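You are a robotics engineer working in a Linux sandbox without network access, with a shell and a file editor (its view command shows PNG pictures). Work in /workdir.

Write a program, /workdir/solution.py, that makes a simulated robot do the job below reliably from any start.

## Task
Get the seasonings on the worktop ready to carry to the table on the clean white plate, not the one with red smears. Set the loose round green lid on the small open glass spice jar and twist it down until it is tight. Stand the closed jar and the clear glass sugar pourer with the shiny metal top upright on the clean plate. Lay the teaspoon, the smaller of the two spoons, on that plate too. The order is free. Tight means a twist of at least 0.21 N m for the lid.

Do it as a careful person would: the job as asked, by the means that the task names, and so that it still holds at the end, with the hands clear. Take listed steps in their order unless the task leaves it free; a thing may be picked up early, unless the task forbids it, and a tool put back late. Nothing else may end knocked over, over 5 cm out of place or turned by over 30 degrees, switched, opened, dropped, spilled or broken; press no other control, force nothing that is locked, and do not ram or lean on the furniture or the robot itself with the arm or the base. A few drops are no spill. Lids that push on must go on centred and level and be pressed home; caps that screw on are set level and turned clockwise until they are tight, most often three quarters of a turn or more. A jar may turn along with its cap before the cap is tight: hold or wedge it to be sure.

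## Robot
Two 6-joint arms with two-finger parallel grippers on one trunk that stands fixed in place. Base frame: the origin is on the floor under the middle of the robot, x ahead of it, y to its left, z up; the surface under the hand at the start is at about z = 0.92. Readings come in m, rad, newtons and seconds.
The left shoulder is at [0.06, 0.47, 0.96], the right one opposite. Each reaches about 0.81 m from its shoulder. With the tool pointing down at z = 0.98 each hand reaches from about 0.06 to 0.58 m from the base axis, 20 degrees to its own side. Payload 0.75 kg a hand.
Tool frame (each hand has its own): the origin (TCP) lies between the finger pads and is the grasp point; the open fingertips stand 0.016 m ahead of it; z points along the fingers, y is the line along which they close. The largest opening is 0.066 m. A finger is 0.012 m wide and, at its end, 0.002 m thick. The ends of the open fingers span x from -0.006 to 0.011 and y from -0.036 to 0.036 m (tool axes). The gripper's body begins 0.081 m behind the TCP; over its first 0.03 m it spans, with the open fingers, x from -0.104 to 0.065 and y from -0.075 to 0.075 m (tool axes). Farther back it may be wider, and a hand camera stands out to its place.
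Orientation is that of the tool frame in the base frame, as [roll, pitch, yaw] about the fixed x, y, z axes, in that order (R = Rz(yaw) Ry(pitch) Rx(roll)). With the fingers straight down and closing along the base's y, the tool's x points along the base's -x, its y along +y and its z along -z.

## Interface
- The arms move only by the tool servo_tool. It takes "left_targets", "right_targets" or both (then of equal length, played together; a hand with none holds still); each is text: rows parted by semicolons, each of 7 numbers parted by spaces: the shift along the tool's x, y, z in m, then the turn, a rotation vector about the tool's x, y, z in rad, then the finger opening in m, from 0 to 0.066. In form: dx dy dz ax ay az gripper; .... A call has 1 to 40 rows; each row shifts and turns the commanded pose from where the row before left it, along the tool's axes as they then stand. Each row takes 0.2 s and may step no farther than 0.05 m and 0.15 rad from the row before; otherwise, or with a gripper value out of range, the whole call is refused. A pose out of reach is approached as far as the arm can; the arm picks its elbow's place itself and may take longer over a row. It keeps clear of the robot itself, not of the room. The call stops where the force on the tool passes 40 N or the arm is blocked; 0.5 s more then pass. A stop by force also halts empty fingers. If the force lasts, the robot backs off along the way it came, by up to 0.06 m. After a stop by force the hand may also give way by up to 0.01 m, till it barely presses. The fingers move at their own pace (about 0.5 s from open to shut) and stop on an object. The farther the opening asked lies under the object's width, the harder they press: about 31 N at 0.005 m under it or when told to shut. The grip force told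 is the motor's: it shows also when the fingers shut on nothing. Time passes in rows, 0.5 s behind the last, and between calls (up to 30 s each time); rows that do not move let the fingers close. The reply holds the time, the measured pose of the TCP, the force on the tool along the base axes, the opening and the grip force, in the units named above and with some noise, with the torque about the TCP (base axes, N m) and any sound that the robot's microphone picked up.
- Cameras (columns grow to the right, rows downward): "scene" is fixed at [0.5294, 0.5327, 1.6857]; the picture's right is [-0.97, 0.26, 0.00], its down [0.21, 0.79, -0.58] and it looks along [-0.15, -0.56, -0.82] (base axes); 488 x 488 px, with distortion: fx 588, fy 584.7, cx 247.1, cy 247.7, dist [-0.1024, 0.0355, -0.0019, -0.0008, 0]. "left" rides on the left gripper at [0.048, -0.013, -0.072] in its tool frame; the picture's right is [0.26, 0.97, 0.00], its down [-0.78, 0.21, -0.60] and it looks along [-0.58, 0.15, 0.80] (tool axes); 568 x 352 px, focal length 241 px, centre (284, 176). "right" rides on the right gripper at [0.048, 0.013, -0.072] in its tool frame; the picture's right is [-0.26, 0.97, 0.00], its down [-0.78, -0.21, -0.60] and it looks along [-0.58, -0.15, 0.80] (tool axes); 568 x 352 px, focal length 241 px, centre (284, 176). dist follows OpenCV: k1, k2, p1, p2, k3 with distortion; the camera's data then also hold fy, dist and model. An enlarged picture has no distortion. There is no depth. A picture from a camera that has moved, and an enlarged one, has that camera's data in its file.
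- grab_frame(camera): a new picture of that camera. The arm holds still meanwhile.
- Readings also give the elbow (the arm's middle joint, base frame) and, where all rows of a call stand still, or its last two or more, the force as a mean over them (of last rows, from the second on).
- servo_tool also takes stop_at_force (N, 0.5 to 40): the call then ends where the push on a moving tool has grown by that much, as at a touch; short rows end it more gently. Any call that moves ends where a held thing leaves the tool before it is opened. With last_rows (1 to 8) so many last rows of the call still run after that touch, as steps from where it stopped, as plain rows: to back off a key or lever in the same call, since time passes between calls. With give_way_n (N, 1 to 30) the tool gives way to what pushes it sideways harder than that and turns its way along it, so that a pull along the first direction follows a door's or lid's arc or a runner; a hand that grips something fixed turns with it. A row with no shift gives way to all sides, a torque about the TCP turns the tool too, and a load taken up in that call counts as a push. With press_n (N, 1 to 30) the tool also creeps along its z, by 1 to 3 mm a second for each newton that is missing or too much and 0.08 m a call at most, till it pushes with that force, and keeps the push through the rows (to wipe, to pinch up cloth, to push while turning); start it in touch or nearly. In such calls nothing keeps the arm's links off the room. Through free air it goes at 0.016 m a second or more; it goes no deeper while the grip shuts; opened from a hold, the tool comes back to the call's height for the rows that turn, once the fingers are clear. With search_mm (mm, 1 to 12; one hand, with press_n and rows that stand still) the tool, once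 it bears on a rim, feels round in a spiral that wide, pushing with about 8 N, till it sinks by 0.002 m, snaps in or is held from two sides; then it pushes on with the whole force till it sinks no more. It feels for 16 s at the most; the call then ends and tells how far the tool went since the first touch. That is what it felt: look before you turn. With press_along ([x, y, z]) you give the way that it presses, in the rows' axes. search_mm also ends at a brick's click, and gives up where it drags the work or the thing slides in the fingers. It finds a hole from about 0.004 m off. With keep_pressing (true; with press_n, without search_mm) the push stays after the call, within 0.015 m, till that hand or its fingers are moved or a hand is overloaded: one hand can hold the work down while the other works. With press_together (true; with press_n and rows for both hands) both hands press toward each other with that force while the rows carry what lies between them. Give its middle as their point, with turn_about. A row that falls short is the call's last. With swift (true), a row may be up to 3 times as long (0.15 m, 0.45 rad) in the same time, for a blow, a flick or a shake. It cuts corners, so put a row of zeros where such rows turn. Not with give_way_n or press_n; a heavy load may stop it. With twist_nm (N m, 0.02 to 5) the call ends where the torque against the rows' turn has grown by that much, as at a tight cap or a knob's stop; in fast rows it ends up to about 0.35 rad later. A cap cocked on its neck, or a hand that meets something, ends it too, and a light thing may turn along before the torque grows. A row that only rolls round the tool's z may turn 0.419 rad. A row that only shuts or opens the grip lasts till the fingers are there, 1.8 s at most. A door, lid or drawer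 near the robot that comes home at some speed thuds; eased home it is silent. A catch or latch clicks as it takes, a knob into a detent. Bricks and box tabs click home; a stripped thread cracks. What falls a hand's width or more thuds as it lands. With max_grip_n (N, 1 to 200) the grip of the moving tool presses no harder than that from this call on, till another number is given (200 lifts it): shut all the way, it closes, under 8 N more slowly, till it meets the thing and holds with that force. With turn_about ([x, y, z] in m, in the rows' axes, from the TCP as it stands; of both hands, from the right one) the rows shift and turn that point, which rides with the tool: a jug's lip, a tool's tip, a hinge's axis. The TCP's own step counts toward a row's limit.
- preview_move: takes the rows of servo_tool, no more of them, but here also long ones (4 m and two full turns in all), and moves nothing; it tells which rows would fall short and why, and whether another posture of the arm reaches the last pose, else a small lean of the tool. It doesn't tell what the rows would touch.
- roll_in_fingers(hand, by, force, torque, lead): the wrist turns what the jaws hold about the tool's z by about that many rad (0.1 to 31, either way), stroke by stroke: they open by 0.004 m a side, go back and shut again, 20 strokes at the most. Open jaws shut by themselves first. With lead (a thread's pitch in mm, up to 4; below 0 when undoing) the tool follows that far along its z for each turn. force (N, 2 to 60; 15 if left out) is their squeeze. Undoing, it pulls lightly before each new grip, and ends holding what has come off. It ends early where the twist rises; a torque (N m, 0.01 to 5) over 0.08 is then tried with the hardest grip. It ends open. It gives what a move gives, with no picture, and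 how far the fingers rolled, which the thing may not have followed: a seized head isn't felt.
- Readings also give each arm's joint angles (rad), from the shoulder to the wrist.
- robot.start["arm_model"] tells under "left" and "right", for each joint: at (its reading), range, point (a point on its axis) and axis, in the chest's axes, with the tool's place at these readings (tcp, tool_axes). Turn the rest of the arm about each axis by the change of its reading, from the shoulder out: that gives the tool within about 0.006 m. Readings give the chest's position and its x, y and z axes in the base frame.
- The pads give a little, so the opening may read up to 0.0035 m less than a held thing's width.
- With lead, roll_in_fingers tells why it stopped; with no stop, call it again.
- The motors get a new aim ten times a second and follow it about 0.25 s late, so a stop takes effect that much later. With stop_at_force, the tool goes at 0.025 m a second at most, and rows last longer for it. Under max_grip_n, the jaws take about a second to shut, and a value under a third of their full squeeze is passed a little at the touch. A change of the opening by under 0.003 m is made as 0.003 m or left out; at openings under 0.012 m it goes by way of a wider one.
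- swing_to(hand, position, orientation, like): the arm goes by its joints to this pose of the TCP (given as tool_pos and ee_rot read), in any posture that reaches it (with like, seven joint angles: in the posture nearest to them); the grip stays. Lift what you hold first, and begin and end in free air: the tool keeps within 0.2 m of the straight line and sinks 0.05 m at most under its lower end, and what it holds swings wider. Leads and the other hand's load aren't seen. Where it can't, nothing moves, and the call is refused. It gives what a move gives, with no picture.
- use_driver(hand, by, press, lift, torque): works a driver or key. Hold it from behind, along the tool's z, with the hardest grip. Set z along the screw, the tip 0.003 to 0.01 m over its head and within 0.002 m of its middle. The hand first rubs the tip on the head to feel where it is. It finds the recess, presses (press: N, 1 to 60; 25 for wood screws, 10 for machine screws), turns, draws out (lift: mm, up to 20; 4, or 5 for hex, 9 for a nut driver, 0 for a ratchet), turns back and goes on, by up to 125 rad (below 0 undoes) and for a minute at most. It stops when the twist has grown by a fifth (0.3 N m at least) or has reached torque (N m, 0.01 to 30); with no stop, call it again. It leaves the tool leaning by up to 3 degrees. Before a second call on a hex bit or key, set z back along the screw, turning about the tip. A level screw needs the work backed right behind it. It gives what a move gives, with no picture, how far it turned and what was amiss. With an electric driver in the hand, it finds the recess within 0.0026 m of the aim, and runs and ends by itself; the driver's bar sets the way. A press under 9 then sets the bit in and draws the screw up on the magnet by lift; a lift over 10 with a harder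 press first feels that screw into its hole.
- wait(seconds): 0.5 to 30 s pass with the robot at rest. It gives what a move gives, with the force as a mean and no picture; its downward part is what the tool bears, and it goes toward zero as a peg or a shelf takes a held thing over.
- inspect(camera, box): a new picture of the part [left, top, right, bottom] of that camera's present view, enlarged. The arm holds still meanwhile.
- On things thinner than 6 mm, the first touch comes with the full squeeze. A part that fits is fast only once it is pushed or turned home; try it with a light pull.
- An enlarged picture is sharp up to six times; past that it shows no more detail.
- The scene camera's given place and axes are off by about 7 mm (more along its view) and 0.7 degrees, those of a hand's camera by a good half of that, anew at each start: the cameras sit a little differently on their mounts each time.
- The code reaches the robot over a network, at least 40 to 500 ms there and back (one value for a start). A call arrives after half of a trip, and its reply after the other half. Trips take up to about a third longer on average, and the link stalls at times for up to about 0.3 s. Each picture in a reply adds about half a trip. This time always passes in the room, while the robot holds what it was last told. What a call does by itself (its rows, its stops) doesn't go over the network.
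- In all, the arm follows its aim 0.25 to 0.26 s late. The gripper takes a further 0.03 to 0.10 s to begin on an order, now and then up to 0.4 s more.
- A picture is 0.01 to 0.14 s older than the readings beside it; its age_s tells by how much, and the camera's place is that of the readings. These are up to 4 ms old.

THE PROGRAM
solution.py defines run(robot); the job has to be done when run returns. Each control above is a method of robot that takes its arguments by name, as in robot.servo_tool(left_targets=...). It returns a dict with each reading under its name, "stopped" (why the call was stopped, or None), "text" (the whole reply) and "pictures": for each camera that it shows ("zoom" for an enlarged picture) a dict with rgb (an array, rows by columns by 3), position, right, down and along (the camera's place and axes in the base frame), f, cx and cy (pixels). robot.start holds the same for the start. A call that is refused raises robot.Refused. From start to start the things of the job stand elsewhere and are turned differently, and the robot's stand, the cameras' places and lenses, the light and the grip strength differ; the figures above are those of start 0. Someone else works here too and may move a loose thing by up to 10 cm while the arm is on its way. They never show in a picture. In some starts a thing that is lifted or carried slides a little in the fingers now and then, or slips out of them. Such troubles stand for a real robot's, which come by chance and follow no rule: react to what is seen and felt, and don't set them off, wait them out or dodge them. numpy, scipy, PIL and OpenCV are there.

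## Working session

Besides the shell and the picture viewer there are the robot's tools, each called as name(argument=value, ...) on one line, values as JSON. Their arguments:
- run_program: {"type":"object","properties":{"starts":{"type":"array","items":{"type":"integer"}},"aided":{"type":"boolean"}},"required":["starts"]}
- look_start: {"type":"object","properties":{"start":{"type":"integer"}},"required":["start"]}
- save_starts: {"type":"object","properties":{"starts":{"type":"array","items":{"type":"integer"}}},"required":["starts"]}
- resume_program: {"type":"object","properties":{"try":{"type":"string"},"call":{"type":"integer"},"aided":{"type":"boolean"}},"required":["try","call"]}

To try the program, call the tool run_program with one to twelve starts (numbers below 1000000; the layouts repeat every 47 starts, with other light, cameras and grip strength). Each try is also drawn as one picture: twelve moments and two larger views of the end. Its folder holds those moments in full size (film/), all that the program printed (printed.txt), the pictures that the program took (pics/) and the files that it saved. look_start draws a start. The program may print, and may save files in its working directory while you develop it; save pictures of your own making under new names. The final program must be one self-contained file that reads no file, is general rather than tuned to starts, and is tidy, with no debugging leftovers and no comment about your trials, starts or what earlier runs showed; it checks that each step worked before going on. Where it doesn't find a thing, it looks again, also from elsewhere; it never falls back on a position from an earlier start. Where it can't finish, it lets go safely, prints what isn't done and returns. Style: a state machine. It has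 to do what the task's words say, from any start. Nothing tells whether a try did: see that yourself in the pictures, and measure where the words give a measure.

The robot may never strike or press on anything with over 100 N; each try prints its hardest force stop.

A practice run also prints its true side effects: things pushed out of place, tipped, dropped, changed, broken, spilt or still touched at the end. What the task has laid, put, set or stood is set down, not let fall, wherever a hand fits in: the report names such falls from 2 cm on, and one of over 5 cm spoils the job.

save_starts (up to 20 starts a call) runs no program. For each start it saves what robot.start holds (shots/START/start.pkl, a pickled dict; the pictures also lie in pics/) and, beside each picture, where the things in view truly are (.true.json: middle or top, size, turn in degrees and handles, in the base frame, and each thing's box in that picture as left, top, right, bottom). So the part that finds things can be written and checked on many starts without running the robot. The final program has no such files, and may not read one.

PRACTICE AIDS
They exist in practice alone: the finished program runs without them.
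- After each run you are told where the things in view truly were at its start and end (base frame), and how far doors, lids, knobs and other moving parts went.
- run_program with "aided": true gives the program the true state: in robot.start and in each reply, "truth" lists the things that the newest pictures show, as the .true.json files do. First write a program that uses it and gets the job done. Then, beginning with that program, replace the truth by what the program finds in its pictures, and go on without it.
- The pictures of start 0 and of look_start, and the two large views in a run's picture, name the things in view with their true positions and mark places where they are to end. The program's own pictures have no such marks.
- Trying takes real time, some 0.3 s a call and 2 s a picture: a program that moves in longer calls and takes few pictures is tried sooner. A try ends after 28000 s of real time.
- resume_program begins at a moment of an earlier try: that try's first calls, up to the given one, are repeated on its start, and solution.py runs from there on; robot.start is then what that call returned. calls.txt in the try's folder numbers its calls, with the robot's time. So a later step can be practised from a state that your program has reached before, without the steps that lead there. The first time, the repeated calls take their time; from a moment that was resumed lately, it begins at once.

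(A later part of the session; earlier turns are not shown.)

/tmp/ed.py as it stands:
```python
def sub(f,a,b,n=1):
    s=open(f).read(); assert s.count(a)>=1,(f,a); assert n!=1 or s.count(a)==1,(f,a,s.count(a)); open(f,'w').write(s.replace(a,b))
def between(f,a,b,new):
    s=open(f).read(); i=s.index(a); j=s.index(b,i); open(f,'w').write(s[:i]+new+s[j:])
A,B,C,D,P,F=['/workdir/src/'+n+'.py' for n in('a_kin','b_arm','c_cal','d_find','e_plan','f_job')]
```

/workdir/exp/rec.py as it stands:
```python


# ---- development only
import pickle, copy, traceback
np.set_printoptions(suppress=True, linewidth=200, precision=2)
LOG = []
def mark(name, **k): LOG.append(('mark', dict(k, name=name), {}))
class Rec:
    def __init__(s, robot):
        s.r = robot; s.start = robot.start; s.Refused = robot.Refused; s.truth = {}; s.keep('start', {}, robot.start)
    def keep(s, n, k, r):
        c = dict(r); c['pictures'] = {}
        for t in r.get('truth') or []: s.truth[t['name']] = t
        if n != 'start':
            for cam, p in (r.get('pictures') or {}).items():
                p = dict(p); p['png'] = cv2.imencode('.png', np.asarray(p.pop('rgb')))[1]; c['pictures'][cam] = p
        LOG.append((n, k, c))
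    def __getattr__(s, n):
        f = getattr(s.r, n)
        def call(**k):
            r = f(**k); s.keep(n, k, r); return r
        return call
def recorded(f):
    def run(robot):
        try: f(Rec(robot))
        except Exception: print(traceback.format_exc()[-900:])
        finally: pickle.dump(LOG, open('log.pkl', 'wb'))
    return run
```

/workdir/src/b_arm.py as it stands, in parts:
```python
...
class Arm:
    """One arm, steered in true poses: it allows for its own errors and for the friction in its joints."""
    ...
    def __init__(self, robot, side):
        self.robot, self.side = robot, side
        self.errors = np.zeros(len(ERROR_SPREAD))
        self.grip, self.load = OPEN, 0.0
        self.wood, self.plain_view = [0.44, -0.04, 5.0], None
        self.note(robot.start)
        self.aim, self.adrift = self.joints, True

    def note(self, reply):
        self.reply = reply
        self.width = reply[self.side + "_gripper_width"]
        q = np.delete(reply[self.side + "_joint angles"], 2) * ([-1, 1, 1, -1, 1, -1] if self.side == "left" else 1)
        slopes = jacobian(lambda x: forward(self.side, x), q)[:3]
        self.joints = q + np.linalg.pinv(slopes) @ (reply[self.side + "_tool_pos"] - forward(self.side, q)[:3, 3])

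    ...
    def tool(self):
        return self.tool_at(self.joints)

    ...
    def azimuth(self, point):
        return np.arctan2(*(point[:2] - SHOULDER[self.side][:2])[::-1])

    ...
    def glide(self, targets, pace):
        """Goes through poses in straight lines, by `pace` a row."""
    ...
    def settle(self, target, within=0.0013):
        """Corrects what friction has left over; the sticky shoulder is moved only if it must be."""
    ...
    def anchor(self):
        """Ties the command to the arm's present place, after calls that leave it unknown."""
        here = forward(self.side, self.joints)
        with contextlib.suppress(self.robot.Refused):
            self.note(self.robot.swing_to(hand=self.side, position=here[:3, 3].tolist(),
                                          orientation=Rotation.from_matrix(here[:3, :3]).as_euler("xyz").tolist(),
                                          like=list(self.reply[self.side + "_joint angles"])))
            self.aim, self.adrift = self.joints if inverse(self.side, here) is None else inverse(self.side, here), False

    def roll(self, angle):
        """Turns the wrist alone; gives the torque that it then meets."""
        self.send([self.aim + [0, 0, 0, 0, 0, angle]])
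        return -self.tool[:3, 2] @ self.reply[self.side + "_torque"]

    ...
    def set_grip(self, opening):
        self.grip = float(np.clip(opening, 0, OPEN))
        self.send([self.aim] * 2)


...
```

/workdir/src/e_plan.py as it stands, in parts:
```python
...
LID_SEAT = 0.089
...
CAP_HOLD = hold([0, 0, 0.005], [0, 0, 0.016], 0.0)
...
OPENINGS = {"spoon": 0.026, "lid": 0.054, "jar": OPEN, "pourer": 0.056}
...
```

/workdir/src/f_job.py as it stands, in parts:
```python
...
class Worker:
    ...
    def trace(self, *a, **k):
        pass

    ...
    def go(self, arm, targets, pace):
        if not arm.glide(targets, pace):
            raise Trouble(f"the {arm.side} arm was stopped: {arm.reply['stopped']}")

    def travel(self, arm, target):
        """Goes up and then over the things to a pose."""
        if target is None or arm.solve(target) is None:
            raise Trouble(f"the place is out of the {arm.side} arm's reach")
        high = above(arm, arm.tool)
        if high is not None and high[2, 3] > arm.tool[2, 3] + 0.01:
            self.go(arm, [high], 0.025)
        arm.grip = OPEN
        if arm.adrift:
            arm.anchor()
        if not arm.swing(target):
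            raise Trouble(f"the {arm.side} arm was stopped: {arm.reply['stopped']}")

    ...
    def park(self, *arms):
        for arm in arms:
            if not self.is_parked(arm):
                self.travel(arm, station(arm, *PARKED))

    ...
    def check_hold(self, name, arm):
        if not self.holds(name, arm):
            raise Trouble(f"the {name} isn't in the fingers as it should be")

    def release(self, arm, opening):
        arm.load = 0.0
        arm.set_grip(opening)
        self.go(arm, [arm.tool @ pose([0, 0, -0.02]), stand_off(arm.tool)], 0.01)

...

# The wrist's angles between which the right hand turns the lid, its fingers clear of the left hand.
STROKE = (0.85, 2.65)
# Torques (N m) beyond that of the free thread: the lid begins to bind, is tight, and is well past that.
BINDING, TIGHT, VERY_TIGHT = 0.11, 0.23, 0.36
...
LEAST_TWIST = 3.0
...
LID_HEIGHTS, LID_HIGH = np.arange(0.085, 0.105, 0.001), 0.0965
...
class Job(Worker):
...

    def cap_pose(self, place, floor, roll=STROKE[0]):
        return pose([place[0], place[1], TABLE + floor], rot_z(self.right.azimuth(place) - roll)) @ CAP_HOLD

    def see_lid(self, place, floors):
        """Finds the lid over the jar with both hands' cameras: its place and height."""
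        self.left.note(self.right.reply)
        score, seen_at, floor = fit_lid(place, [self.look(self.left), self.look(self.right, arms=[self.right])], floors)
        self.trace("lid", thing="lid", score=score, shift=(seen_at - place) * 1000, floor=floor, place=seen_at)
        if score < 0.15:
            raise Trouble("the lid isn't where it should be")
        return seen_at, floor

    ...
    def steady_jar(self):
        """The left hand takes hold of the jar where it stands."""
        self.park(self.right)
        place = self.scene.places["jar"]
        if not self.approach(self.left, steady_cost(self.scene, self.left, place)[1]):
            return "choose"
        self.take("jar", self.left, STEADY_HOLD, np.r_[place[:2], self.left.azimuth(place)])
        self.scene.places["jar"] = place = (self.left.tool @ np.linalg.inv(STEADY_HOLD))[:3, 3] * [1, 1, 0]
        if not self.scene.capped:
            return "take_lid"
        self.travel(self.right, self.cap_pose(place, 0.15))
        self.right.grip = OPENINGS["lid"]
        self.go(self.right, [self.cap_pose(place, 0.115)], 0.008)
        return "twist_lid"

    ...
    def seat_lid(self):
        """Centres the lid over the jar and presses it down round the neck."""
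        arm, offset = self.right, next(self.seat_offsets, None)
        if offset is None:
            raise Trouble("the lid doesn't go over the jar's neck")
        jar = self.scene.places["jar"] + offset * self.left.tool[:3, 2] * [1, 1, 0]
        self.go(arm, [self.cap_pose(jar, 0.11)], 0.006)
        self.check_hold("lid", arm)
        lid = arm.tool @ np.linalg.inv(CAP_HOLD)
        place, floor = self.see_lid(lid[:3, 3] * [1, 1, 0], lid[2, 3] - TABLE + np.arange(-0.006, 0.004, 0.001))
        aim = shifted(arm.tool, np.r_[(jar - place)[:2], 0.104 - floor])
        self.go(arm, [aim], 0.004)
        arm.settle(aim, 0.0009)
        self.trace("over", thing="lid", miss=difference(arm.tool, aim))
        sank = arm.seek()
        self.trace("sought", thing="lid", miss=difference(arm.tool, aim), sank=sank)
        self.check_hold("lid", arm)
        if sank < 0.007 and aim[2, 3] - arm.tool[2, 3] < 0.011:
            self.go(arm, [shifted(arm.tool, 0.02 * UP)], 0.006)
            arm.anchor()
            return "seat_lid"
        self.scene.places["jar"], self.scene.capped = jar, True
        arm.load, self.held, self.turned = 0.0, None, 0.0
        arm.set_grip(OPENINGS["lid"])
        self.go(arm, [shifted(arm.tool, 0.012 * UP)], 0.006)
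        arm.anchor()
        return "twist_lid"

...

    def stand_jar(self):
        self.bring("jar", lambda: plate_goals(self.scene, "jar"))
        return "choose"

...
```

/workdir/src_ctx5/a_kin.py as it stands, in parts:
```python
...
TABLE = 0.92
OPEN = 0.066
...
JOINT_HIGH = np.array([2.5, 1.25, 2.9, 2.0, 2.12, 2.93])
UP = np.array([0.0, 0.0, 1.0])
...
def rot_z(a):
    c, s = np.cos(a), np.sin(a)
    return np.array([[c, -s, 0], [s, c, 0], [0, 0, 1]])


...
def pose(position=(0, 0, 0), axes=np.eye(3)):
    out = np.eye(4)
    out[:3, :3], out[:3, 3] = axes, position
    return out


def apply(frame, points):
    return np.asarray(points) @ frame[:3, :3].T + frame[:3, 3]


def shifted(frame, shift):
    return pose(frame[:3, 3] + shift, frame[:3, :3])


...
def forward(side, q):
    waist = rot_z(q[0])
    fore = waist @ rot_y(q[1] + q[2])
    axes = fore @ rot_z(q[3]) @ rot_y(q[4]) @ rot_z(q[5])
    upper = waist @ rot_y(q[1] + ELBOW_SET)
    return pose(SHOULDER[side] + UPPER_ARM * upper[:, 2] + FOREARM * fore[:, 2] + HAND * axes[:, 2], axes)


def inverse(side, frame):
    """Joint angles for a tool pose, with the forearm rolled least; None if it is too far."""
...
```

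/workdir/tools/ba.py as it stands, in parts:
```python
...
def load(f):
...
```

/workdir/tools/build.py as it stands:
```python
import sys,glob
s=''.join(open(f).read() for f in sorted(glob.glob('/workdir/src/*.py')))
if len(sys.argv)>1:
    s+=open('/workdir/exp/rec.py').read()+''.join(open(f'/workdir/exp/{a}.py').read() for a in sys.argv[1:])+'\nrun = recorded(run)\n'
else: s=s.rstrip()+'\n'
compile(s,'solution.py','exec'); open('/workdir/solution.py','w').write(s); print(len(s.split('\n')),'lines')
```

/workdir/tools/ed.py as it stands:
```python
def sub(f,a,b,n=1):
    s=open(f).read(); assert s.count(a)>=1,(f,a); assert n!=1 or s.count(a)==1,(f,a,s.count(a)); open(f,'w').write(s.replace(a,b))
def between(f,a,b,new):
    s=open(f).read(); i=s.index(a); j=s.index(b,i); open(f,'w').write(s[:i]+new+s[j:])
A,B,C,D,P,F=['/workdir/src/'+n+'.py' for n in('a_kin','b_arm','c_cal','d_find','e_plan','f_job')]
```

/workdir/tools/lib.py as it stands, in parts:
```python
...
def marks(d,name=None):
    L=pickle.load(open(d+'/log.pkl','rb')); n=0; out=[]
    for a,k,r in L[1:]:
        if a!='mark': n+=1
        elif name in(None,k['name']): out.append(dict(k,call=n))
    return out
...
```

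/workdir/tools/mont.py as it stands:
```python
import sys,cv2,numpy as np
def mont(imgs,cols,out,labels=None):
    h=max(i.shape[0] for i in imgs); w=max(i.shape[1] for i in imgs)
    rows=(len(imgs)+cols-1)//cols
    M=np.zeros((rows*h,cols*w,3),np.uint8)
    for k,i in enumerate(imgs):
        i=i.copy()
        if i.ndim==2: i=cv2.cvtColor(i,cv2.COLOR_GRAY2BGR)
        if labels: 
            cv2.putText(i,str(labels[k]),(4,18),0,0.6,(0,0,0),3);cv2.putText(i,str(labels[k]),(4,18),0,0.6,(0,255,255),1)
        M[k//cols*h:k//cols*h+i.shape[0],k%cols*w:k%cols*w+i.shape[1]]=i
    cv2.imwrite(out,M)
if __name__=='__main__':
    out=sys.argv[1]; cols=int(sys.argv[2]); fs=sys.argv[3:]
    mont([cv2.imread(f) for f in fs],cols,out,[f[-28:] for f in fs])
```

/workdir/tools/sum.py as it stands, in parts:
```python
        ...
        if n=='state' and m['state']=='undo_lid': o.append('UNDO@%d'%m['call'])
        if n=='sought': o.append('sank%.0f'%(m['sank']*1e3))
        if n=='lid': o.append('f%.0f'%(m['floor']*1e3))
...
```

View /tmp/a.png

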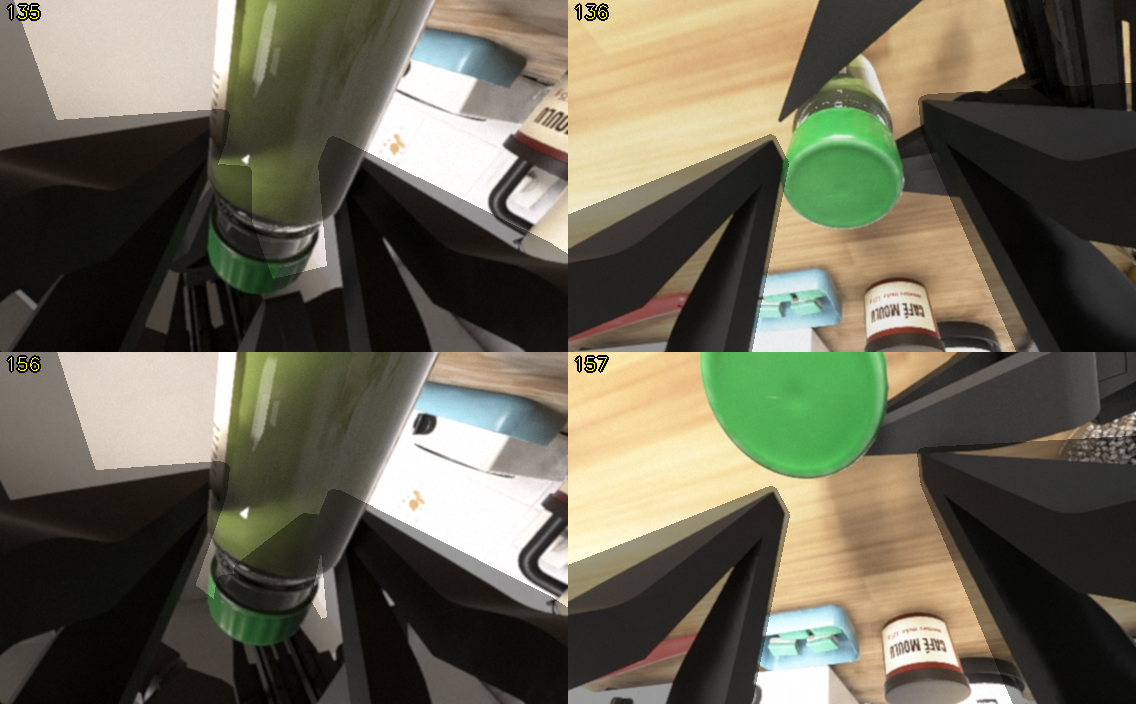

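```bash
cd /workdir; grep -i -m5 "refus" runs/018_start19/calls.txt | cut -c1-400; sed -n '128,131p' runs/018_start19/calls.txt | cut -c1-300; cat > /tmp/k2.py <<'E'
exec(open('/workdir/tools/lib.py').read())
for d in sorted(glob.glob('runs/01[568]*')):
    if not os.path.exists(d+'/log.pkl'): continue
    L=[x for x in pickle.load(open(d+'/log.pkl','rb'))[1:] if x[0]!='mark']; o=[]
    I=[i for i,x in enumerate(L) if 'search_mm' in x[1]]
    if not I: continue
    i=I[-1]
    for a,k,r in L[i:i+8]:
        if 'right_tool_pos' in r: o.append('%s %.0f'%(a[:2],1e3*r['right_tool_pos'][2]))
    # drop on opening after a stroke and left displacement
    lp=np.array([r['left_tool_pos'] for a,k,r in L[i:i+70] if 'left_tool_pos' in r and r['left_gripper_width']<.045])
    print(d[5:],' '.join(o),'| left moved %.0f'%(1e3*np.linalg.norm(lp-lp[0],axis=1).max()))
E
python3 /tmp/k2.py
```

```text
128 234.7 s servo_tool
129 235.5 s swing_to
130 236.6 s servo_tool
131 236.7 s grab_frame
015_start12 se 1028 se 1028 se 1031 sw 1030 se 1031 | left moved 4
015_start2 se 1028 se 1028 se 1042 se 1042 | left moved 3
015_start4 se 1026 se 1026 se 1038 se 1038 | left moved 5
015_start7 se 1030 se 1027 se 1047 se 1048 | left moved 18
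015_start8 se 1027 se 1027 se 1046 sw 1044 se 1029 | left moved 4
016_start12 se 1028 se 1028 se 1014 sw 1012 se 1032 | left moved 2
016_start13 se 1031 se 1031 se 1044 sw 1043 se 1033 | left moved 3
016_start19 se 1035 se 1039 sw 1038 se 960 se 950 se 940 | left moved 2
016_start22 se 1034 se 1034 se 1046 sw 1045 se 1036 | left moved 4
016_start25 se 1029 se 1023 se 1030 sw 1030 se 1034 | left moved 2
016_start26 se 1029 se 1029 se 1042 se 1041 | left moved 2
018_start19 se 1029 se 1029 se 1025 se 1022 se 1026 se 1033 | left moved 26
```

```bash
cd /workdir; grep -n "" runs/018_start19/calls.txt | sed -n '236,246p'; cat > exp/e10.py <<'E'
def run(robot):
    a = Arm(robot, "right"); a.grip = 0.0
    print('q', a.joints, a.tool[:3, 3])
    def sw(tag, dz=0, like=True):
        here = forward("right", a.joints); k = dict(like=list(a.reply["right_joint angles"])) if like else {}
        try:
            a.note(robot.swing_to(hand="right", position=(here[:3, 3] + dz * UP).tolist(), orientation=Rotation.from_matrix(here[:3, :3]).as_euler("xyz").tolist(), **k)); print(tag, 'ok', a.tool[:3, 3] * 1e3, a.reply['right_contact_force']); return True
        except robot.Refused as e: print(tag, 'refused', str(e)[:400])
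    sw('here') or sw('nolike', like=False)
    print(robot.preview_move(right_targets="0 0 0 0 0 0 0")["text"][:600])
    for k in range(12):
        a.note(robot.servo_tool(right_targets="0 0 -0.005 0 0 0 0")); print(k, a.tool[:3, 3] * 1e3, np.round(a.reply['right_contact_force']))
        if a.tool[2, 3] > 1.037: break
    sw('high')
E
python3 tools/build.py dev e10
```

```text
236:236 367.3 s servo_tool
237:237 368.3 s servo_tool
238:238 369.2 s servo_tool
239:239 370.2 s servo_tool
240:240 389.1 s servo_tool
241:241 391.1 s servo_tool
242:242 392.4 s servo_tool
243:243 393.9 s servo_tool
244:244 393.9 s grab_frame
245:245 394.0 s grab_frame
246:246 395.1 s servo_tool
1683 lines
```

resume_program(try="runs/018_start19", call=240, aided=true)

```text
start 19: the program ran to its end; ended at 393 s after 10 calls; force stops 0; side effects: spice jar is still touched; spice jar/cap is still touched; picture: runs/019_start19/film.png
truly, at the start (base frame, m): teaspoon middle [0.302, -0.119, 0.927], turned 42.0 degrees; side plate middle [0.36, 0.193, 0.93], turned 18.0 degrees; spice jar middle [0.433, -0.08, 0.97], turned 19.0 degrees; sugar pourer middle [0.404, 0.009, 0.987], turned 14.0 degrees; lid middle [0.43, -0.25, 0.929], turned -90.0 degrees; dishwasher tablet middle [0.547, -0.242, 0.931], turned -86.0 degrees; coffee tin lid middle [0.605, -0.145, 0.988], turned -90.0 degrees; dishwasher tablet middle [0.546, -0.283, 0.931], turned -96.0 degrees; ground coffee tin middle [0.605, -0.145, 0.955], turned -90.0 degrees; tablet dish middle [0.565, -0.28, 0.934], turned -90.0 degrees; tumbler middle [0.555, 0.295, 0.966], turned -90.0 degrees; mug middle [0.598, 0.175, 0.967], turned 155.0 degrees; dishwasher tablet middle [0.585, -0.26, 0.931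], turned -82.0 degrees; dishwasher tablet middle [0.582, -0.312, 0.931], turned -102.0 degrees
truly, at the end (base frame, m): teaspoon middle [0.318, 0.18, 0.937], turned 112.0 degrees; side plate middle [0.36, 0.193, 0.93], turned 18.0 degrees; spice jar middle [0.325, -0.146, 0.971], turned 23.0 degrees; sugar pourer middle [0.404, 0.009, 0.987], turned 14.0 degrees; lid middle [0.337, -0.139, 1.032], turned -87.0 degrees; dishwasher tablet middle [0.547, -0.242, 0.931], turned -86.0 degrees; dishwasher tablet middle [0.546, -0.283, 0.931], turned -96.0 degrees; coffee tin lid middle [0.605, -0.145, 0.988], turned -90.0 degrees; tablet dish middle [0.565, -0.28, 0.934], turned -90.0 degrees; ground coffee tin middle [0.605, -0.145, 0.955], turned -90.0 degrees; dishwasher tablet middle [0.585, -0.26, 0.931], turned -82.0 degrees; dishwasher tablet middle [0.582, -0.312, 0.931], turned -102.0 degrees; kettle switch middle [0.693, -0.143, 0.958], turned to 0.0 degrees (shut 0.0, open 14.0); top drawer middle [0.514, 0.043, 0.724], slid to 0.0 (shut 0.0, open 0.585); left hot plate heat dial middle [0.643, -0.39, 0.963], turned to 210.0 degrees (shut 210.0, open 0.0); mug middle [0.598, 0.175, 0.967], turned 155.0 degrees
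truly, parts that move: kettle switch turns from 0 (shut) to 14 (open) degrees: 0 at the start, 0 to 0 on the way, 0 at the end; top drawer slides from 0 (shut) to 585 (open) mm: 0 at the start, 0 to 0 on the way, 0 at the end; left hot plate heat dial turns from 210 (shut) to 0 (open) degrees: 210 at the start, 210 to 210 on the way, 210 at the end
q [0.85 0.22 1.38 0.03 1.53 0.86] [ 0.34 -0.15  1.03]
here refused it found no way there; nothing moved
nolike refused it found no way there; nothing moved
every row is in reach
0 [ 338.6 -146.1 1031.5] [ -9. -22.   6.]
1 [ 339.  -145.8 1031.6] [ -8. -19.   2.]
2 [ 339.1 -145.4 1032. ] [ -8. -19.  -3.]
3 [ 338.3 -144.2 1033.2] [-10. -19.  -7.]
4 [ 337.4 -142.7 1037. ] [-10. -18. -10.]
5 [ 336.9 -140.6 1042.8] [-11. -16.  -9.]
high refused it found no way there; nothing moved
```

```bash
cd /workdir; cat > /tmp/e4.py <<'E'
exec(open('/workdir/tools/ed.py').read())
sub(B,'''        self.aim, self.adrift = self.joints, True
        return -self.reply.get(f"the {self.side} tool went since the first touch", [0, 0, 0])[2]
''','''        sank = -self.reply.get(f"the {self.side} tool went since the first touch", [0, 0, 0])[2]
        self.aim, self.adrift = self.joints, True
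        return sank
''')
sub(B,'''        """Ties the command to the arm's present place, after calls that leave it unknown."""
        here = forward(self.side, self.joints)
''','''        """Ties the command to the arm's present place, if a call has left it unknown."""
        if not self.adrift:
            return
        here = forward(self.side, self.joints)
''')
sub(F,'''        if arm.adrift:
            arm.anchor()
        if not arm.swing''','''        arm.anchor()
        if not arm.swing''')
sub(F,'''            if arm.adrift:
                arm.anchor()
            if arm.tool''','''            arm.anchor()
            if arm.tool''')
sub(F,'''# The wrist's angles between which the right hand turns the lid, its fingers clear of the left hand.
STROKE = (0.85, 2.65)
''','''# While it turns the lid, the right hand keeps its fingers this far round from the left hand's housing.
FINGER_BERTH = 0.7
''')
between(F,'    def cap_pose(','    def see_lid','''    def stroke(self):
        """The right wrist's angle at the start of a stroke on the lid, and the stroke's length."""
        jar = self.scene.places["jar"]
        start = self.right.azimuth(jar) - self.left.azimuth(jar) - np.pi / 2 + FINGER_BERTH
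        return start, min(np.pi - 2 * FINGER_BERTH, JOINT_HIGH[5] - 0.15 - start)

    def cap_pose(self, place, floor, turn=0.0):
        """The right hand's pose for a lid at a place and height, so far into a stroke."""
        return pose([place[0], place[1], TABLE + floor], rot_z(self.right.azimuth(place) - self.stroke()[0] - turn)) @ CAP_HOLD

''')
between(F,'        if sank < 0.007 and aim','    def stand_jar(self):','''        seated = sank > 0.007 or aim[2, 3] - arm.tool[2, 3] > 0.011
        arm.anchor()
        if seated:
            self.scene.places["jar"], self.scene.capped = jar, True
            arm.grip, arm.load, self.held, self.turned = OPENINGS["lid"], 0.0, None, 0.0
        self.go(arm, [shifted(arm.tool, 0.025 * UP)], 0.005)
        arm.anchor()
        return "twist_lid" if seated else "seat_lid"

    def grip_lid(self, turn=0.0):
        """Closes the right hand on the lid that is on the jar; tells whether the lid sits down on the neck."""
        arm, jar = self.right, self.scene.places["jar"]
        self.go(arm, [self.cap_pose(jar, LID_SEAT + 0.012, turn)], 0.015)
        place, floor = self.see_lid(jar, LID_HEIGHTS)
        tool = self.cap_pose(place, floor if floor > LID_HIGH else LID_SEAT, turn)
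        self.go(arm, [tool], 0.005)
        arm.settle(tool, 0.001)
        arm.set_grip(0)
        self.check_hold("lid", arm)
        return floor < LID_HIGH

    def leave_lid(self):
        self.right.set_grip(OPENINGS["lid"])
        self.go(self.right, [shifted(self.right.tool, 0.016 * UP)], 0.008)

    def twist_lid(self):
        """One stroke of the wrist, clockwise, that ends early when the lid is tight."""
        arm, room, twists, firm = self.right, self.stroke()[1], [], False
        if not self.grip_lid() and self.turned < LEAST_TWIST:
            return "undo_lid"
        arm.glide([shifted(arm.tool, -0.003 * UP)], 0.003)
        while room > 0.02 and not firm:
            binding = self.torques[-1] - np.median(self.torques) > BINDING
            step = min(0.05 if binding or not twists else 0.2, room)
            self.torques.append(arm.roll(step))
            room, self.turned = room - step, self.turned + step
            twists.append(self.torques[-1] - np.median(self.torques))
            firm = min(twists[-2:]) > VERY_TIGHT or (len(twists) > 9 and np.median(twists[-9:]) > TIGHT)
        self.trace("stroke", thing="lid", torques=[int(100 * t) for t in self.torques[-len(twists):]], turned=self.turned)
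        if firm and self.turned < LEAST_TWIST:
            return "undo_lid"
        self.leave_lid()
        if not firm:
            return "twist_lid"
        self.tight = True
        self.park(arm)
        self.release(self.left, OPEN)
        self.doubts["jar"] = self.scene.places["jar"]
        return "choose"

    def undo_lid(self):
        """Turns back a lid that binds too early or rests on the rim, and lifts it off for another try."""
        arm = self.right
        while self.turned > 0:
            back = min(self.turned + 0.3, self.stroke()[1])
            self.leave_lid()
            self.grip_lid(back)
            arm.roll(-back)
            self.turned -= back - 0.2
        self.held, self.scene.capped, self.torques = self.lid_move, False, [0.08] * 3
        self.go(arm, [shifted(arm.tool, 0.022 * UP)], 0.004)
        return "seat_lid"

''')
sub(F,'''        self.right.grip = OPENINGS["lid"]
        self.go(self.right, [self.cap_pose(place, 0.115)], 0.008)
''','''        self.right.grip = OPENINGS["lid"]
''')
f='/workdir/exp/rec.py'
sub(f,"            r = f(**k); s.keep(n, k, r); return r","            try: r = f(**k)\n            except s.Refused as e:\n                mark('refused', call_name=n, text=str(e), truth=s.truth, places={}, tools=[]); raise\n            s.keep(n, k, r); return r")
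sub('/workdir/tools/sum.py',"        if n=='sought':","        if n=='refused': o.append('refused@%d'%m['call'])\n        if n=='sought':")
E
python3 /tmp/e4.py; python3 tools/build.py dev; grep -n "STROKE" src/*
```

```text
1680 lines
```

run_program(starts=[19,1,6,9,10,11], aided=true)

```text
start 19: the program ran to its end; ended at 416 s after 284 calls; force stops 0; side effects: none; picture: runs/020_start19/film.png
truly, at the start (base frame, m): teaspoon middle [0.302, -0.119, 0.927], turned 42.0 degrees; side plate middle [0.36, 0.193, 0.93], turned 18.0 degrees; spice jar middle [0.433, -0.08, 0.97], turned 19.0 degrees; sugar pourer middle [0.404, 0.009, 0.987], turned 14.0 degrees; lid middle [0.43, -0.25, 0.929], turned -90.0 degrees; dishwasher tablet middle [0.547, -0.242, 0.931], turned -86.0 degrees; coffee tin lid middle [0.605, -0.145, 0.988], turned -90.0 degrees; dishwasher tablet middle [0.546, -0.283, 0.931], turned -96.0 degrees; ground coffee tin middle [0.605, -0.145, 0.955], turned -90.0 degrees; tablet dish middle [0.565, -0.28, 0.934], turned -90.0 degrees; tumbler middle [0.555, 0.295, 0.966], turned -90.0 degrees; mug middle [0.598, 0.175, 0.967], turned 155.0 degrees; dishwasher tablet middle [0.585, -0.26, 0.931], turned -82.0 degrees; dishwasher tablet middle [0.582, -0.312, 0.931], turned -102.0 degrees
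truly, at the end (base frame, m): teaspoon middle [0.324, 0.184, 0.936], turned 103.0 degrees; side plate middle [0.36, 0.193, 0.93], turned 18.0 degrees; spice jar middle [0.375, 0.233, 0.976], turned 48.0 degrees; sugar pourer middle [0.375, 0.168, 0.994], turned 24.0 degrees; lid middle [0.375, 0.233, 1.021], turned -19.0 degrees; spoon middle [0.35, 0.55, 0.929], turned -90.0 degrees
truly, parts that move: kitchen scale tare button slides from 0 (shut) to 2 (open) mm: -0 at the start, -0 to -0 on the way, -0 at the end; kettle lid turns from 0 (shut) to 82 (open) degrees: -0 at the start, -0 to -0 on the way, -0 at the end; kettle switch turns from 0 (shut) to 14 (open) degrees: 0 at the start, 0 to 0 on the way, 0 at the end; top drawer slides from 0 (shut) to 585 (open) mm: 0 at the start, 0 to 0 on the way, 0 at the end; left hot plate heat dial turns from 210 (shut) to 0 (open) degrees: 210 at the start, 210 to 210 on the way, 210 at the end; store cupboard drawer slides from 0 (shut) to 585 (open) mm: 0 at the start, 0 to 0 on the way, 0 at the end; second drawer slides from 0 (shut) to 585 (open) mm: 0 at the start, 0 to 0 on the way, 0 at the end

start 1: the program ran to its end; ended at 456 s after 262 calls; force stops 0; side effects: none; picture: runs/020_start1/film.png
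truly, at the start (base frame, m): teaspoon middle [0.423, -0.038, 0.927], turned 7.0 degrees; side plate middle [0.369, 0.21, 0.93], turned -153.0 degrees; spice jar middle [0.491, -0.134, 0.97], turned -125.0 degrees; sugar pourer middle [0.602, 0.049, 0.987], turned 172.0 degrees; lid middle [0.43, -0.25, 0.929], turned -90.0 degrees; coffee tin lid middle [0.605, -0.145, 0.988], turned -90.0 degrees; dishwasher tablet middle [0.547, -0.242, 0.931], turned -86.0 degrees; mug middle [0.598, 0.175, 0.967], turned 155.0 degrees; tumbler middle [0.555, 0.295, 0.966], turned -90.0 degrees; dishwasher tablet middle [0.546, -0.283, 0.931], turned -96.0 degrees; ground coffee tin middle [0.605, -0.145, 0.955], turned -90.0 degrees; tablet dish middle [0.565, -0.28, 0.934], turned -90.0 degrees; dishwasher tablet middle [0.585, -0.26, 0.931], turned -82.0 degrees; dishwasher tablet middle [0.582, -0.312, 0.931], turned -102.0 degrees
truly, at the end (base frame, m): teaspoon middle [0.324, 0.228, 0.938], turned 69.0 degrees; side plate middle [0.369, 0.21, 0.93], turned -153.0 degrees; spice jar middle [0.389, 0.242, 0.976], turned -95.0 degrees; sugar pourer middle [0.362, 0.179, 0.994], turned 166.0 degrees; lid middle [0.389, 0.242, 1.021], turned -29.0 degrees; spoon middle [0.35, 0.55, 0.929], turned -90.0 degrees
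truly, parts that move: kitchen scale tare button slides from 0 (shut) to 2 (open) mm: -0 at the start, -0 to -0 on the way, -0 at the end; kettle lid turns from 0 (shut) to 82 (open) degrees: -0 at the start, -0 to -0 on the way, -0 at the end; kettle switch turns from 0 (shut) to 14 (open) degrees: 0 at the start, 0 to 0 on the way, 0 at the end; top drawer slides from 0 (shut) to 585 (open) mm: 0 at the start, 0 to 0 on the way, 0 at the end; left hot plate heat dial turns from 210 (shut) to 0 (open) degrees: 210 at the start, 210 to 210 on the way, 210 at the end; store cupboard drawer slides from 0 (shut) to 585 (open) mm: 0 at the start, 0 to 0 on the way, 0 at the end

start 6: the program ran to its end; ended at 479 s after 336 calls; force stops 0; side effects: none; picture: runs/020_start6/film.png
truly, at the start (base frame, m): teaspoon middle [0.396, -0.045, 0.927], turned 29.0 degrees; side plate middle [0.378, 0.191, 0.93], turned -176.0 degrees; spice jar middle [0.496, -0.133, 0.97], turned -101.0 degrees; sugar pourer middle [0.541, 0.03, 0.987], turned -100.0 degrees; lid middle [0.43, -0.25, 0.929], turned -90.0 degrees; dishwasher tablet middle [0.547, -0.242, 0.931], turned -86.0 degrees; coffee tin lid middle [0.605, -0.145, 0.988], turned -90.0 degrees; dishwasher tablet middle [0.546, -0.283, 0.931], turned -96.0 degrees; tumbler middle [0.555, 0.295, 0.966], turned -90.0 degrees; ground coffee tin middle [0.605, -0.145, 0.955], turned -90.0 degrees; mug middle [0.598, 0.175, 0.967], turned 155.0 degrees; tablet dish middle [0.565, -0.28, 0.934], turned -90.0 degrees; dishwasher tablet middle [0.585, -0.26, 0.931], turned -82.0 degrees; dishwasher tablet middle [0.582, -0.312, 0.931], turned -102.0 degrees
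truly, at the end (base frame, m): teaspoon middle [0.333, 0.182, 0.937], turned 102.0 degrees; side plate middle [0.378, 0.191, 0.93], turned -176.0 degrees; spice jar middle [0.383, 0.226, 0.976], turned -53.0 degrees; sugar pourer middle [0.387, 0.159, 0.994], turned -101.0 degrees; lid middle [0.383, 0.226, 1.021], turned -128.0 degrees; spoon middle [0.35, 0.55, 0.929], turned -90.0 degrees
truly, parts that move: kitchen scale tare button slides from 0 (shut) to 2 (open) mm: -0 at the start, -0 to -0 on the way, -0 at the end; kettle lid turns from 0 (shut) to 82 (open) degrees: -0 at the start, -0 to -0 on the way, -0 at the end; kettle switch turns from 0 (shut) to 14 (open) degrees: 0 at the start, 0 to 0 on the way, 0 at the end; top drawer slides from 0 (shut) to 585 (open) mm: 0 at the start, 0 to 0 on the way, 0 at the end; left hot plate heat dial turns from 210 (shut) to 0 (open) degrees: 210 at the start, 210 to 210 on the way, 210 at the end; second drawer slides from 0 (shut) to 585 (open) mm: 0 at the start, 0 to 0 on the way, 0 at the end; store cupboard drawer slides from 0 (shut) to 585 (open) mm: 0 at the start, 0 to 0 on the way, 0 at the end
In lay_spoon: the spoon isn't in the fingers as it should be.

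start 9: the program ran to its end; ended at 454 s after 257 calls; force stops 0; side effects: none; picture: runs/020_start9/film.png
truly, at the start (base frame, m): teaspoon middle [0.306, 0.001, 0.927], turned 170.0 degrees; side plate middle [0.363, 0.243, 0.93], turned 10.0 degrees; spice jar middle [0.457, -0.106, 0.97], turned 57.0 degrees; sugar pourer middle [0.545, 0.032, 0.987], turned 107.0 degrees; lid middle [0.43, -0.2, 0.929], turned -90.0 degrees; dishwasher tablet middle [0.547, -0.192, 0.931], turned -86.0 degrees; tumbler middle [0.555, 0.345, 0.966], turned -90.0 degrees; coffee tin lid middle [0.605, -0.095, 0.988], turned -90.0 degrees; mug middle [0.598, 0.225, 0.967], turned 155.0 degrees; dishwasher tablet middle [0.546, -0.233, 0.931], turned -96.0 degrees; tablet dish middle [0.565, -0.23, 0.934], turned -90.0 degrees; ground coffee tin middle [0.605, -0.095, 0.955], turned -90.0 degrees; dishwasher tablet middle [0.585, -0.21, 0.931], turned -82.0 degrees; dishwasher tablet middle [0.582, -0.262, 0.931], turned -102.0 degrees; spoon middle [0.35, 0.6, 0.929], turned -90.0 degrees; espresso cup middle [0.605, 0.44, 0.948], turned -140.0 degrees
truly, at the end (base frame, m): teaspoon middle [0.323, 0.234, 0.937], turned 102.0 degrees; side plate middle [0.363, 0.243, 0.93], turned 10.0 degrees; spice jar middle [0.375, 0.281, 0.976], turned 98.0 degrees; sugar pourer middle [0.38, 0.217, 0.994], turned 111.0 degrees; lid middle [0.375, 0.281, 1.021], turned -11.0 degrees
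truly, parts that move: kitchen scale tare button slides from 0 (shut) to 2 (open) mm: -0 at the start, -0 to -0 on the way, -0 at the end; top drawer slides from 0 (shut) to 585 (open) mm: 0 at the start, 0 to 0 on the way, 0 at the end; kettle switch turns from 0 (shut) to 14 (open) degrees: 0 at the start, 0 to 0 on the way, 0 at the end; kettle lid turns from 0 (shut) to 82 (open) degrees: -0 at the start, -0 to -0 on the way, -0 at the end; left hot plate heat dial turns from 210 (shut) to 0 (open) degrees: 210 at the start, 210 to 210 on the way, 210 at the end; right hot plate heat dial turns from 210 (shut) to 0 (open) degrees: 210 at the start, 210 to 210 on the way, 210 at the end

start 10: the program ran to its end; ended at 457 s after 304 calls; force stops 0; side effects: none; picture: runs/020_start10/film.png
truly, at the start (base frame, m): teaspoon middle [0.343, -0.026, 0.927], turned -37.0 degrees; side plate middle [0.341, 0.212, 0.93], turned 7.0 degrees; spice jar middle [0.5, -0.17, 0.97], turned -170.0 degrees; sugar pourer middle [0.573, -0.041, 0.987], turned 117.0 degrees; lid middle [0.43, -0.25, 0.929], turned -90.0 degrees; dishwasher tablet middle [0.547, -0.242, 0.931], turned -86.0 degrees; coffee tin lid middle [0.605, -0.145, 0.988], turned -90.0 degrees; dishwasher tablet middle [0.546, -0.283, 0.931], turned -96.0 degrees; mug middle [0.598, 0.175, 0.967], turned 155.0 degrees; ground coffee tin middle [0.605, -0.145, 0.955], turned -90.0 degrees; tumbler middle [0.555, 0.295, 0.966], turned -90.0 degrees; tablet dish middle [0.565, -0.28, 0.934], turned -90.0 degrees; dishwasher tablet middle [0.585, -0.26, 0.931], turned -82.0 degrees; dishwasher tablet middle [0.582, -0.312, 0.931], turned -102.0 degrees
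truly, at the end (base frame, m): teaspoon middle [0.297, 0.203, 0.937], turned 101.0 degrees; side plate middle [0.341, 0.212, 0.93], turned 7.0 degrees; spice jar middle [0.342, 0.25, 0.976], turned -114.0 degrees; sugar pourer middle [0.349, 0.184, 0.994], turned 143.0 degrees; lid middle [0.342, 0.25, 1.021], turned -174.0 degrees; spoon middle [0.35, 0.55, 0.929], turned -90.0 degrees
truly, parts that move: kitchen scale tare button slides from 0 (shut) to 2 (open) mm: -0 at the start, -0 to -0 on the way, -0 at the end; kettle lid turns from 0 (shut) to 82 (open) degrees: -0 at the start, -0 to -0 on the way, -0 at the end; kettle switch turns from 0 (shut) to 14 (open) degrees: 0 at the start, 0 to 0 on the way, 0 at the end; top drawer slides from 0 (shut) to 585 (open) mm: 0 at the start, 0 to 0 on the way, 0 at the end; left hot plate heat dial turns from 210 (shut) to 0 (open) degrees: 210 at the start, 210 to 210 on the way, 210 at the end; store cupboard drawer slides from 0 (shut) to 585 (open) mm: 0 at the start, 0 to 0 on the way, 0 at the end

start 11: the program ran to its end; ended at 471 s after 271 calls; force stops 0; side effects: none; picture: runs/020_start11/film.png
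truly, at the start (base frame, m): teaspoon middle [0.322, -0.072, 0.927], turned 83.0 degrees; side plate middle [0.409, 0.17, 0.93], turned 14.0 degrees; spice jar middle [0.462, -0.122, 0.97], turned -152.0 degrees; sugar pourer middle [0.526, -0.017, 0.987], turned 6.0 degrees; lid middle [0.48, -0.3, 0.929], turned -90.0 degrees; tumbler middle [0.605, 0.245, 0.966], turned -90.0 degrees; coffee tin lid middle [0.655, -0.195, 0.988], turned -90.0 degrees; spoon middle [0.4, 0.5, 0.929], turned -90.0 degrees; dishwasher tablet middle [0.597, -0.292, 0.931], turned -86.0 degrees; mug middle [0.648, 0.125, 0.967], turned 155.0 degrees; ground coffee tin middle [0.655, -0.195, 0.955], turned -90.0 degrees; dishwasher tablet middle [0.596, -0.333, 0.931], turned -96.0 degrees
truly, at the end (base frame, m): teaspoon middle [0.368, 0.161, 0.937], turned 102.0 degrees; side plate middle [0.409, 0.17, 0.93], turned 14.0 degrees; spice jar middle [0.409, 0.208, 0.976], turned -134.0 degrees; sugar pourer middle [0.421, 0.141, 0.994], turned 23.0 degrees; lid middle [0.409, 0.208, 1.021], turned -25.0 degrees; spoon middle [0.4, 0.5, 0.929], turned -90.0 degrees
truly, parts that move: kitchen scale tare button slides from 0 (shut) to 2 (open) mm: -0 at the start, -0 to -0 on the way, -0 at the end; top drawer slides from 0 (shut) to 585 (open) mm: 0 at the start, 0 to 0 on the way, 0 at the end; kettle switch turns from 0 (shut) to 14 (open) degrees: 0 at the start, 0 to 0 on the way, 0 at the end; kettle lid turns from 0 (shut) to 82 (open) degrees: -0 at the start, -0 to -0 on the way, -0 at the end; left hot plate heat dial turns from 210 (shut) to 0 (open) degrees: 210 at the start, 210 to 210 on the way, 210 at the end; second drawer slides from 0 (shut) to 585 (open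) mm: 0 at the start, 0 to 0 on the way, 0 at the end
```

```bash
cd /workdir; python3 tools/sum.py runs/020*; python3 /tmp/k2.py | tail -0; sed -i "s#runs/01\[568\]\*#runs/020*#" /tmp/k2.py; python3 /tmp/k2.py
```

```text
020_start1 spo:l5 jar:r1 f111 sank1 f88 T1.7:11 f85 T3.5:9 f85 T5.0:46 jar:l3 pou:l2 | tilts [2, 0, 0, 0] lid-jar 45
020_start10 spo:l1 jar:r2 f107 sank9 refused@128 f91 T1.7:9 f89 T3.5:10 f86 T5.2:10 f85 T7.0:9 f85 T8.6:46 jar:l2 pou:r4 | tilts [15, 0, 0, 0] lid-jar 45
020_start11 spo:l2 jar:r1 f110 sank11 f90 T1.7:10 f87 T3.5:10 f85 T5.1:43 jar:l2 pou:l2 | tilts [22, 0, 0, 0] lid-jar 45
020_start19 spo:r10 MOVED spo@54(21,-75) spo:r10 jar:r2 f110 sank2 refused@141 refused@142 f85 T1.6:13 f85 T3.2:8 f85 T4.7:46 jar:l4 pou:l2 | tilts [26, 0, 0, 0] lid-jar 45
020_start6 spo:r2 spo:l1 RECOVER@82 spo:l1 jar:r1 f106 sank1 refused@192 refused@193 f88 T1.7:12 f88 T3.5:11 f85 T4.7:48 jar:l2 down+4@291 pou:l3 | tilts [4, 0, 0, 0] lid-jar 45
020_start9 spo:l1 jar:r1 f110 sank2 f90 T1.6:12 f85 T3.3:12 f85 T4.7:46 jar:l3 pou:l3 | tilts [31, 0, 0, 0] lid-jar 45
020_start1 se 1026 sw 1026 se 1047 se 1041 se 1031 se 1030 | left moved 4
020_start10 se 1031 se 1060 sw 1059 se 1042 se 1029 se 1030 | left moved 3
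020_start11 se 1027 sw 1027 se 1052 se 1043 se 1026 se 1026 | left moved 5
020_start19 se 1029 se 1038 se 1038 se 1020 se 1020 se 1026 | left moved 4
020_start6 se 1026 se 1042 se 1032 se 1028 se 1028 se 1028 | left moved 4
020_start9 se 1028 sw 1028 se 1053 se 1043 se 1031 se 1030 | left moved 7Exception ignored on flushing sys.stdout:
BrokenPipeError: [Errno 32] Broken pipe
```

```bash
cd /workdir; python3 tools/tr.py runs/020_start6 55 100 | cut -c1-150; cat > /tmp/k3.py <<'E'
exec(open('/workdir/tools/lib.py').read())
for d in sys.argv[1:]:
    M=marks(d)
    for i,m in enumerate(M):
        if m['name']=='refused':
            s=[x for x in M[:i] if x['name']=='sought'][-1]; print(d[5:],m['call'],m['text'][:80],'q',inverse('right',s['tools'][1]),'L',inverse('left',s['tools'][0]))
    s=[x for x in M if x['name']=='sought'][-1]; print(d[5:],'sought q',inverse('right',s['tools'][1]), 'rel',apply(np.linalg.inv(s['tools'][0]),s['tools'][1][:3,3])*1e3)
    for m in M:
        if m['name'] in('lid','stroke'): T=m['truth']; print('   ',m['call'],m['name'],'lid yaw',T['lid']['yaw'],'z %.0f'%(1e3*(T['lid']['centre'][2]-T['spice jar']['centre'][2])),'tilt',T['lid']['tilt'],'jar yaw',T['spice jar']['yaw'],T['spice jar']['tilt'],'dxy',1e3*(np.array(T['lid']['centre'])-T['spice jar']['centre'])[:2]) if d.endswith('10') else 0
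E
python3 /tmp/k3.py runs/020*
```

```text
56 120s at grasp spoon miss=[ 0.  -0.1 -0.7  0.4 -0.1 -0. ] err=[ 0.  -0.8]
57 122s shut spoon width=5.3 miss=[ 0.4 -0.4 -1.   0.4 -0.1 -0.2]
58 128s carried spoon width=5.3 miss=[-0.  -0.4  2.3  0.1 -0.4 -0.4]
64 133s down spoon width=5.3 miss=[ 1.3  0.6 -0.6  0.4 -0.2 -0.1]
66 138s placed spoon goal=[302.   0. 117.] z7 tilt 0
66 138s state look_again
71 144s again spoon score=0.877 shift=[ 4.  -1.8 -8. ] err=[ 1.  -1.8] z7 tilt 0
71 144s state lay_spoon
71 144s plan spoon cost=0.652 left goal=[331. 181. 101.] p0.25
81 157s at grasp spoon miss=[-0.4  0.4 -0.9 -0.1 -0.3 -0.3] err=[-13.   80.2]
82 158s shut spoon width=0.0 miss=[-0.4  0.6 -1.2 -0.  -0.2 -0.3]
82 158s trouble 
82 158s state recover
89 168s state look_again
92 168s again plate score=0.889 shift=[-0.3  0.5  0. ] err=[-1.1  0. ] z10 tilt 0
95 168s again jar score=0.527 shift=[-0.7 -1.3  0. ] err=[-1.7 -0.7] z50 tilt 0
98 168s again pourer score=0.797 shift=[0.9 0.3 0. ] err=[0.6 0. ] z67 tilt 0
020_start1 sought q [0.81 0.35 1.2  0.01 1.51 0.99] rel [-34.23  -2.57   1.54]
020_start10 128 it found no way there; nothing moved q [ 0.83  0.41  1.1  -0.02  1.64  1.03] L [-1.08  0.61  1.54 -0.   -0.52  0.01]
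020_start10 sought q [ 0.83  0.41  1.1  -0.02  1.64  1.03] rel [-37.62   2.05   4.47]
    123 lid lid yaw -75.0 z 66 tilt 0 jar yaw -128.0 1 dxy [2. 1.]
    133 lid lid yaw -69.0 z 53 tilt 21 jar yaw -128.0 0 dxy [3. 0.]
    146 stroke lid yaw -169.0 z 53 tilt 21 jar yaw -128.0 0 dxy [-1. -4.]
    151 lid lid yaw -170.0 z 53 tilt 20 jar yaw -128.0 0 dxy [-1. -3.]
    164 stroke lid yaw 91.0 z 52 tilt 18 jar yaw -129.0 1 dxy [-3.  0.]
    169 lid lid yaw 90.0 z 48 tilt 1 jar yaw -129.0 1 dxy [-1. -1.]
    184 stroke lid yaw -9.0 z 47 tilt 1 jar yaw -129.0 1 dxy [-1. -1.]
    189 lid lid yaw -9.0 z 47 tilt 1 jar yaw -129.0 1 dxy [-1.  0.]
    202 stroke lid yaw -109.0 z 45 tilt 1 jar yaw -129.0 1 dxy [-1.  0.]
    207 lid lid yaw -109.0 z 46 tilt 1 jar yaw -129.0 1 dxy [-1.  0.]
    228 stroke lid yaw 161.0 z 45 tilt 1 jar yaw -138.0 1 dxy [-1.  0.]
020_start11 sought q [0.79 0.43 1.07 0.01 1.63 0.97] rel [-36.93  -0.63   2.1 ]
020_start19 141 it found no way there; nothing moved q [ 0.89  0.18  1.45 -0.02  1.46  1.19] L [-1.16  0.61  1.54 -0.01 -0.51  0.  ]
020_start19 142 it found no way there; nothing moved q [ 0.89  0.18  1.45 -0.02  1.46  1.19] L [-1.16  0.61  1.54 -0.01 -0.51  0.  ]
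020_start19 sought q [ 0.89  0.18  1.45 -0.02  1.46  1.19] rel [-36.21   2.64  -1.12]
020_start6 192 it found no way there; nothing moved q [ 0.83  0.43  1.08 -0.02  1.63  1.05] L [-1.08  0.6   1.55 -0.   -0.51  0.01]
020_start6 193 it found no way there; nothing moved q [ 0.83  0.43  1.08 -0.02  1.63  1.05] L [-1.08  0.6   1.55 -0.   -0.51  0.01]
020_start6 sought q [ 0.83  0.43  1.08 -0.02  1.63  1.05] rel [-32.88   7.03   2.08]
020_start9 sought q [ 0.89  0.36  1.18 -0.    1.54  1.12] rel [-33.75   2.67   2.75]
```

```bash
cd /workdir; python3 - <<'E'
exec(open('/workdir/tools/lib.py').read())
d='runs/020_start6'
for m in marks(d,'review'):
    if 71<m['call']<82 and m['thing']=='spoon': print(m['call'],m['seen'],m['score'],m['place'],m['truth']['teaspoon']['centre'])
L=[x for x in pickle.load(open(d+'/log.pkl','rb'))[1:] if x[0]!='mark']
for i in range(70,82):
    a,k,r=L[i]; t=[t for t in r.get('truth') or [] if t['name']=='teaspoon']; print(i+1,a,k.get('camera',''),t and t[0]['centre'],np.round(r['left_tool_pos'],3) if 'left_tool_pos' in r else '')
E
```

```text
75 1.4066621392965315 0.8109824001714835 [ 0.31 -0.    2.04] [0.305, 0.0, 0.927]
79 2.46741617500782 0.8138033330856012 [ 0.31 -0.    2.04] [0.305, 0.0, 0.927]
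71 inspect right [0.305, 0.0, 0.927] 
72 servo_tool  [0.305, 0.0, 0.927] [ 0.3  -0.    1.11]
73 inspect scene [0.305, 0.0, 0.927] 
74 inspect right [0.305, 0.0, 0.927] 
75 grab_frame left [0.305, 0.0, 0.927] 
76 servo_tool  [0.305, 0.0, 0.927] [ 0.3 -0.   1. ]
77 inspect scene [0.305, 0.0, 0.927] 
78 inspect right [0.305, 0.0, 0.927] 
79 grab_frame left [0.305, 0.0, 0.927] 
80 servo_tool  [0.319, -0.082, 0.927] [ 0.31 -0.01  0.94]
81 servo_tool  [0.319, -0.082, 0.927] [ 0.31 -0.01  0.94]
82 servo_tool  [0.319, -0.082, 0.927] [ 0.31 -0.01  0.94]
```

```bash
cd /workdir; cat > /tmp/e5.py <<'E'
exec(open('/workdir/tools/ed.py').read())
sub(F,'''        self.go(arm, [shifted(arm.tool, 0.025 * UP)], 0.005)
        arm.anchor()
        return "twist_lid" if''','''        for _ in range(4):
            self.go(arm, [shifted(arm.tool, 0.025 * UP)], 0.005)
            arm.anchor()
            if not arm.adrift:
                break
        return "twist_lid" if''')
sub(B,'''        sank = -self.reply.get(f"the {self.side} tool went since the first touch", [0, 0, 0])[2]
        self.aim, self.adrift = self.joints, True
        return sank
''','''        self.aim, self.adrift = self.joints, True
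        return -self.reply.get(f"the {self.side} tool went since the first touch", [0, 0, 0])[2]
''')
E
python3 /tmp/e5.py; python3 tools/build.py dev
```

```text
1682 lines
```

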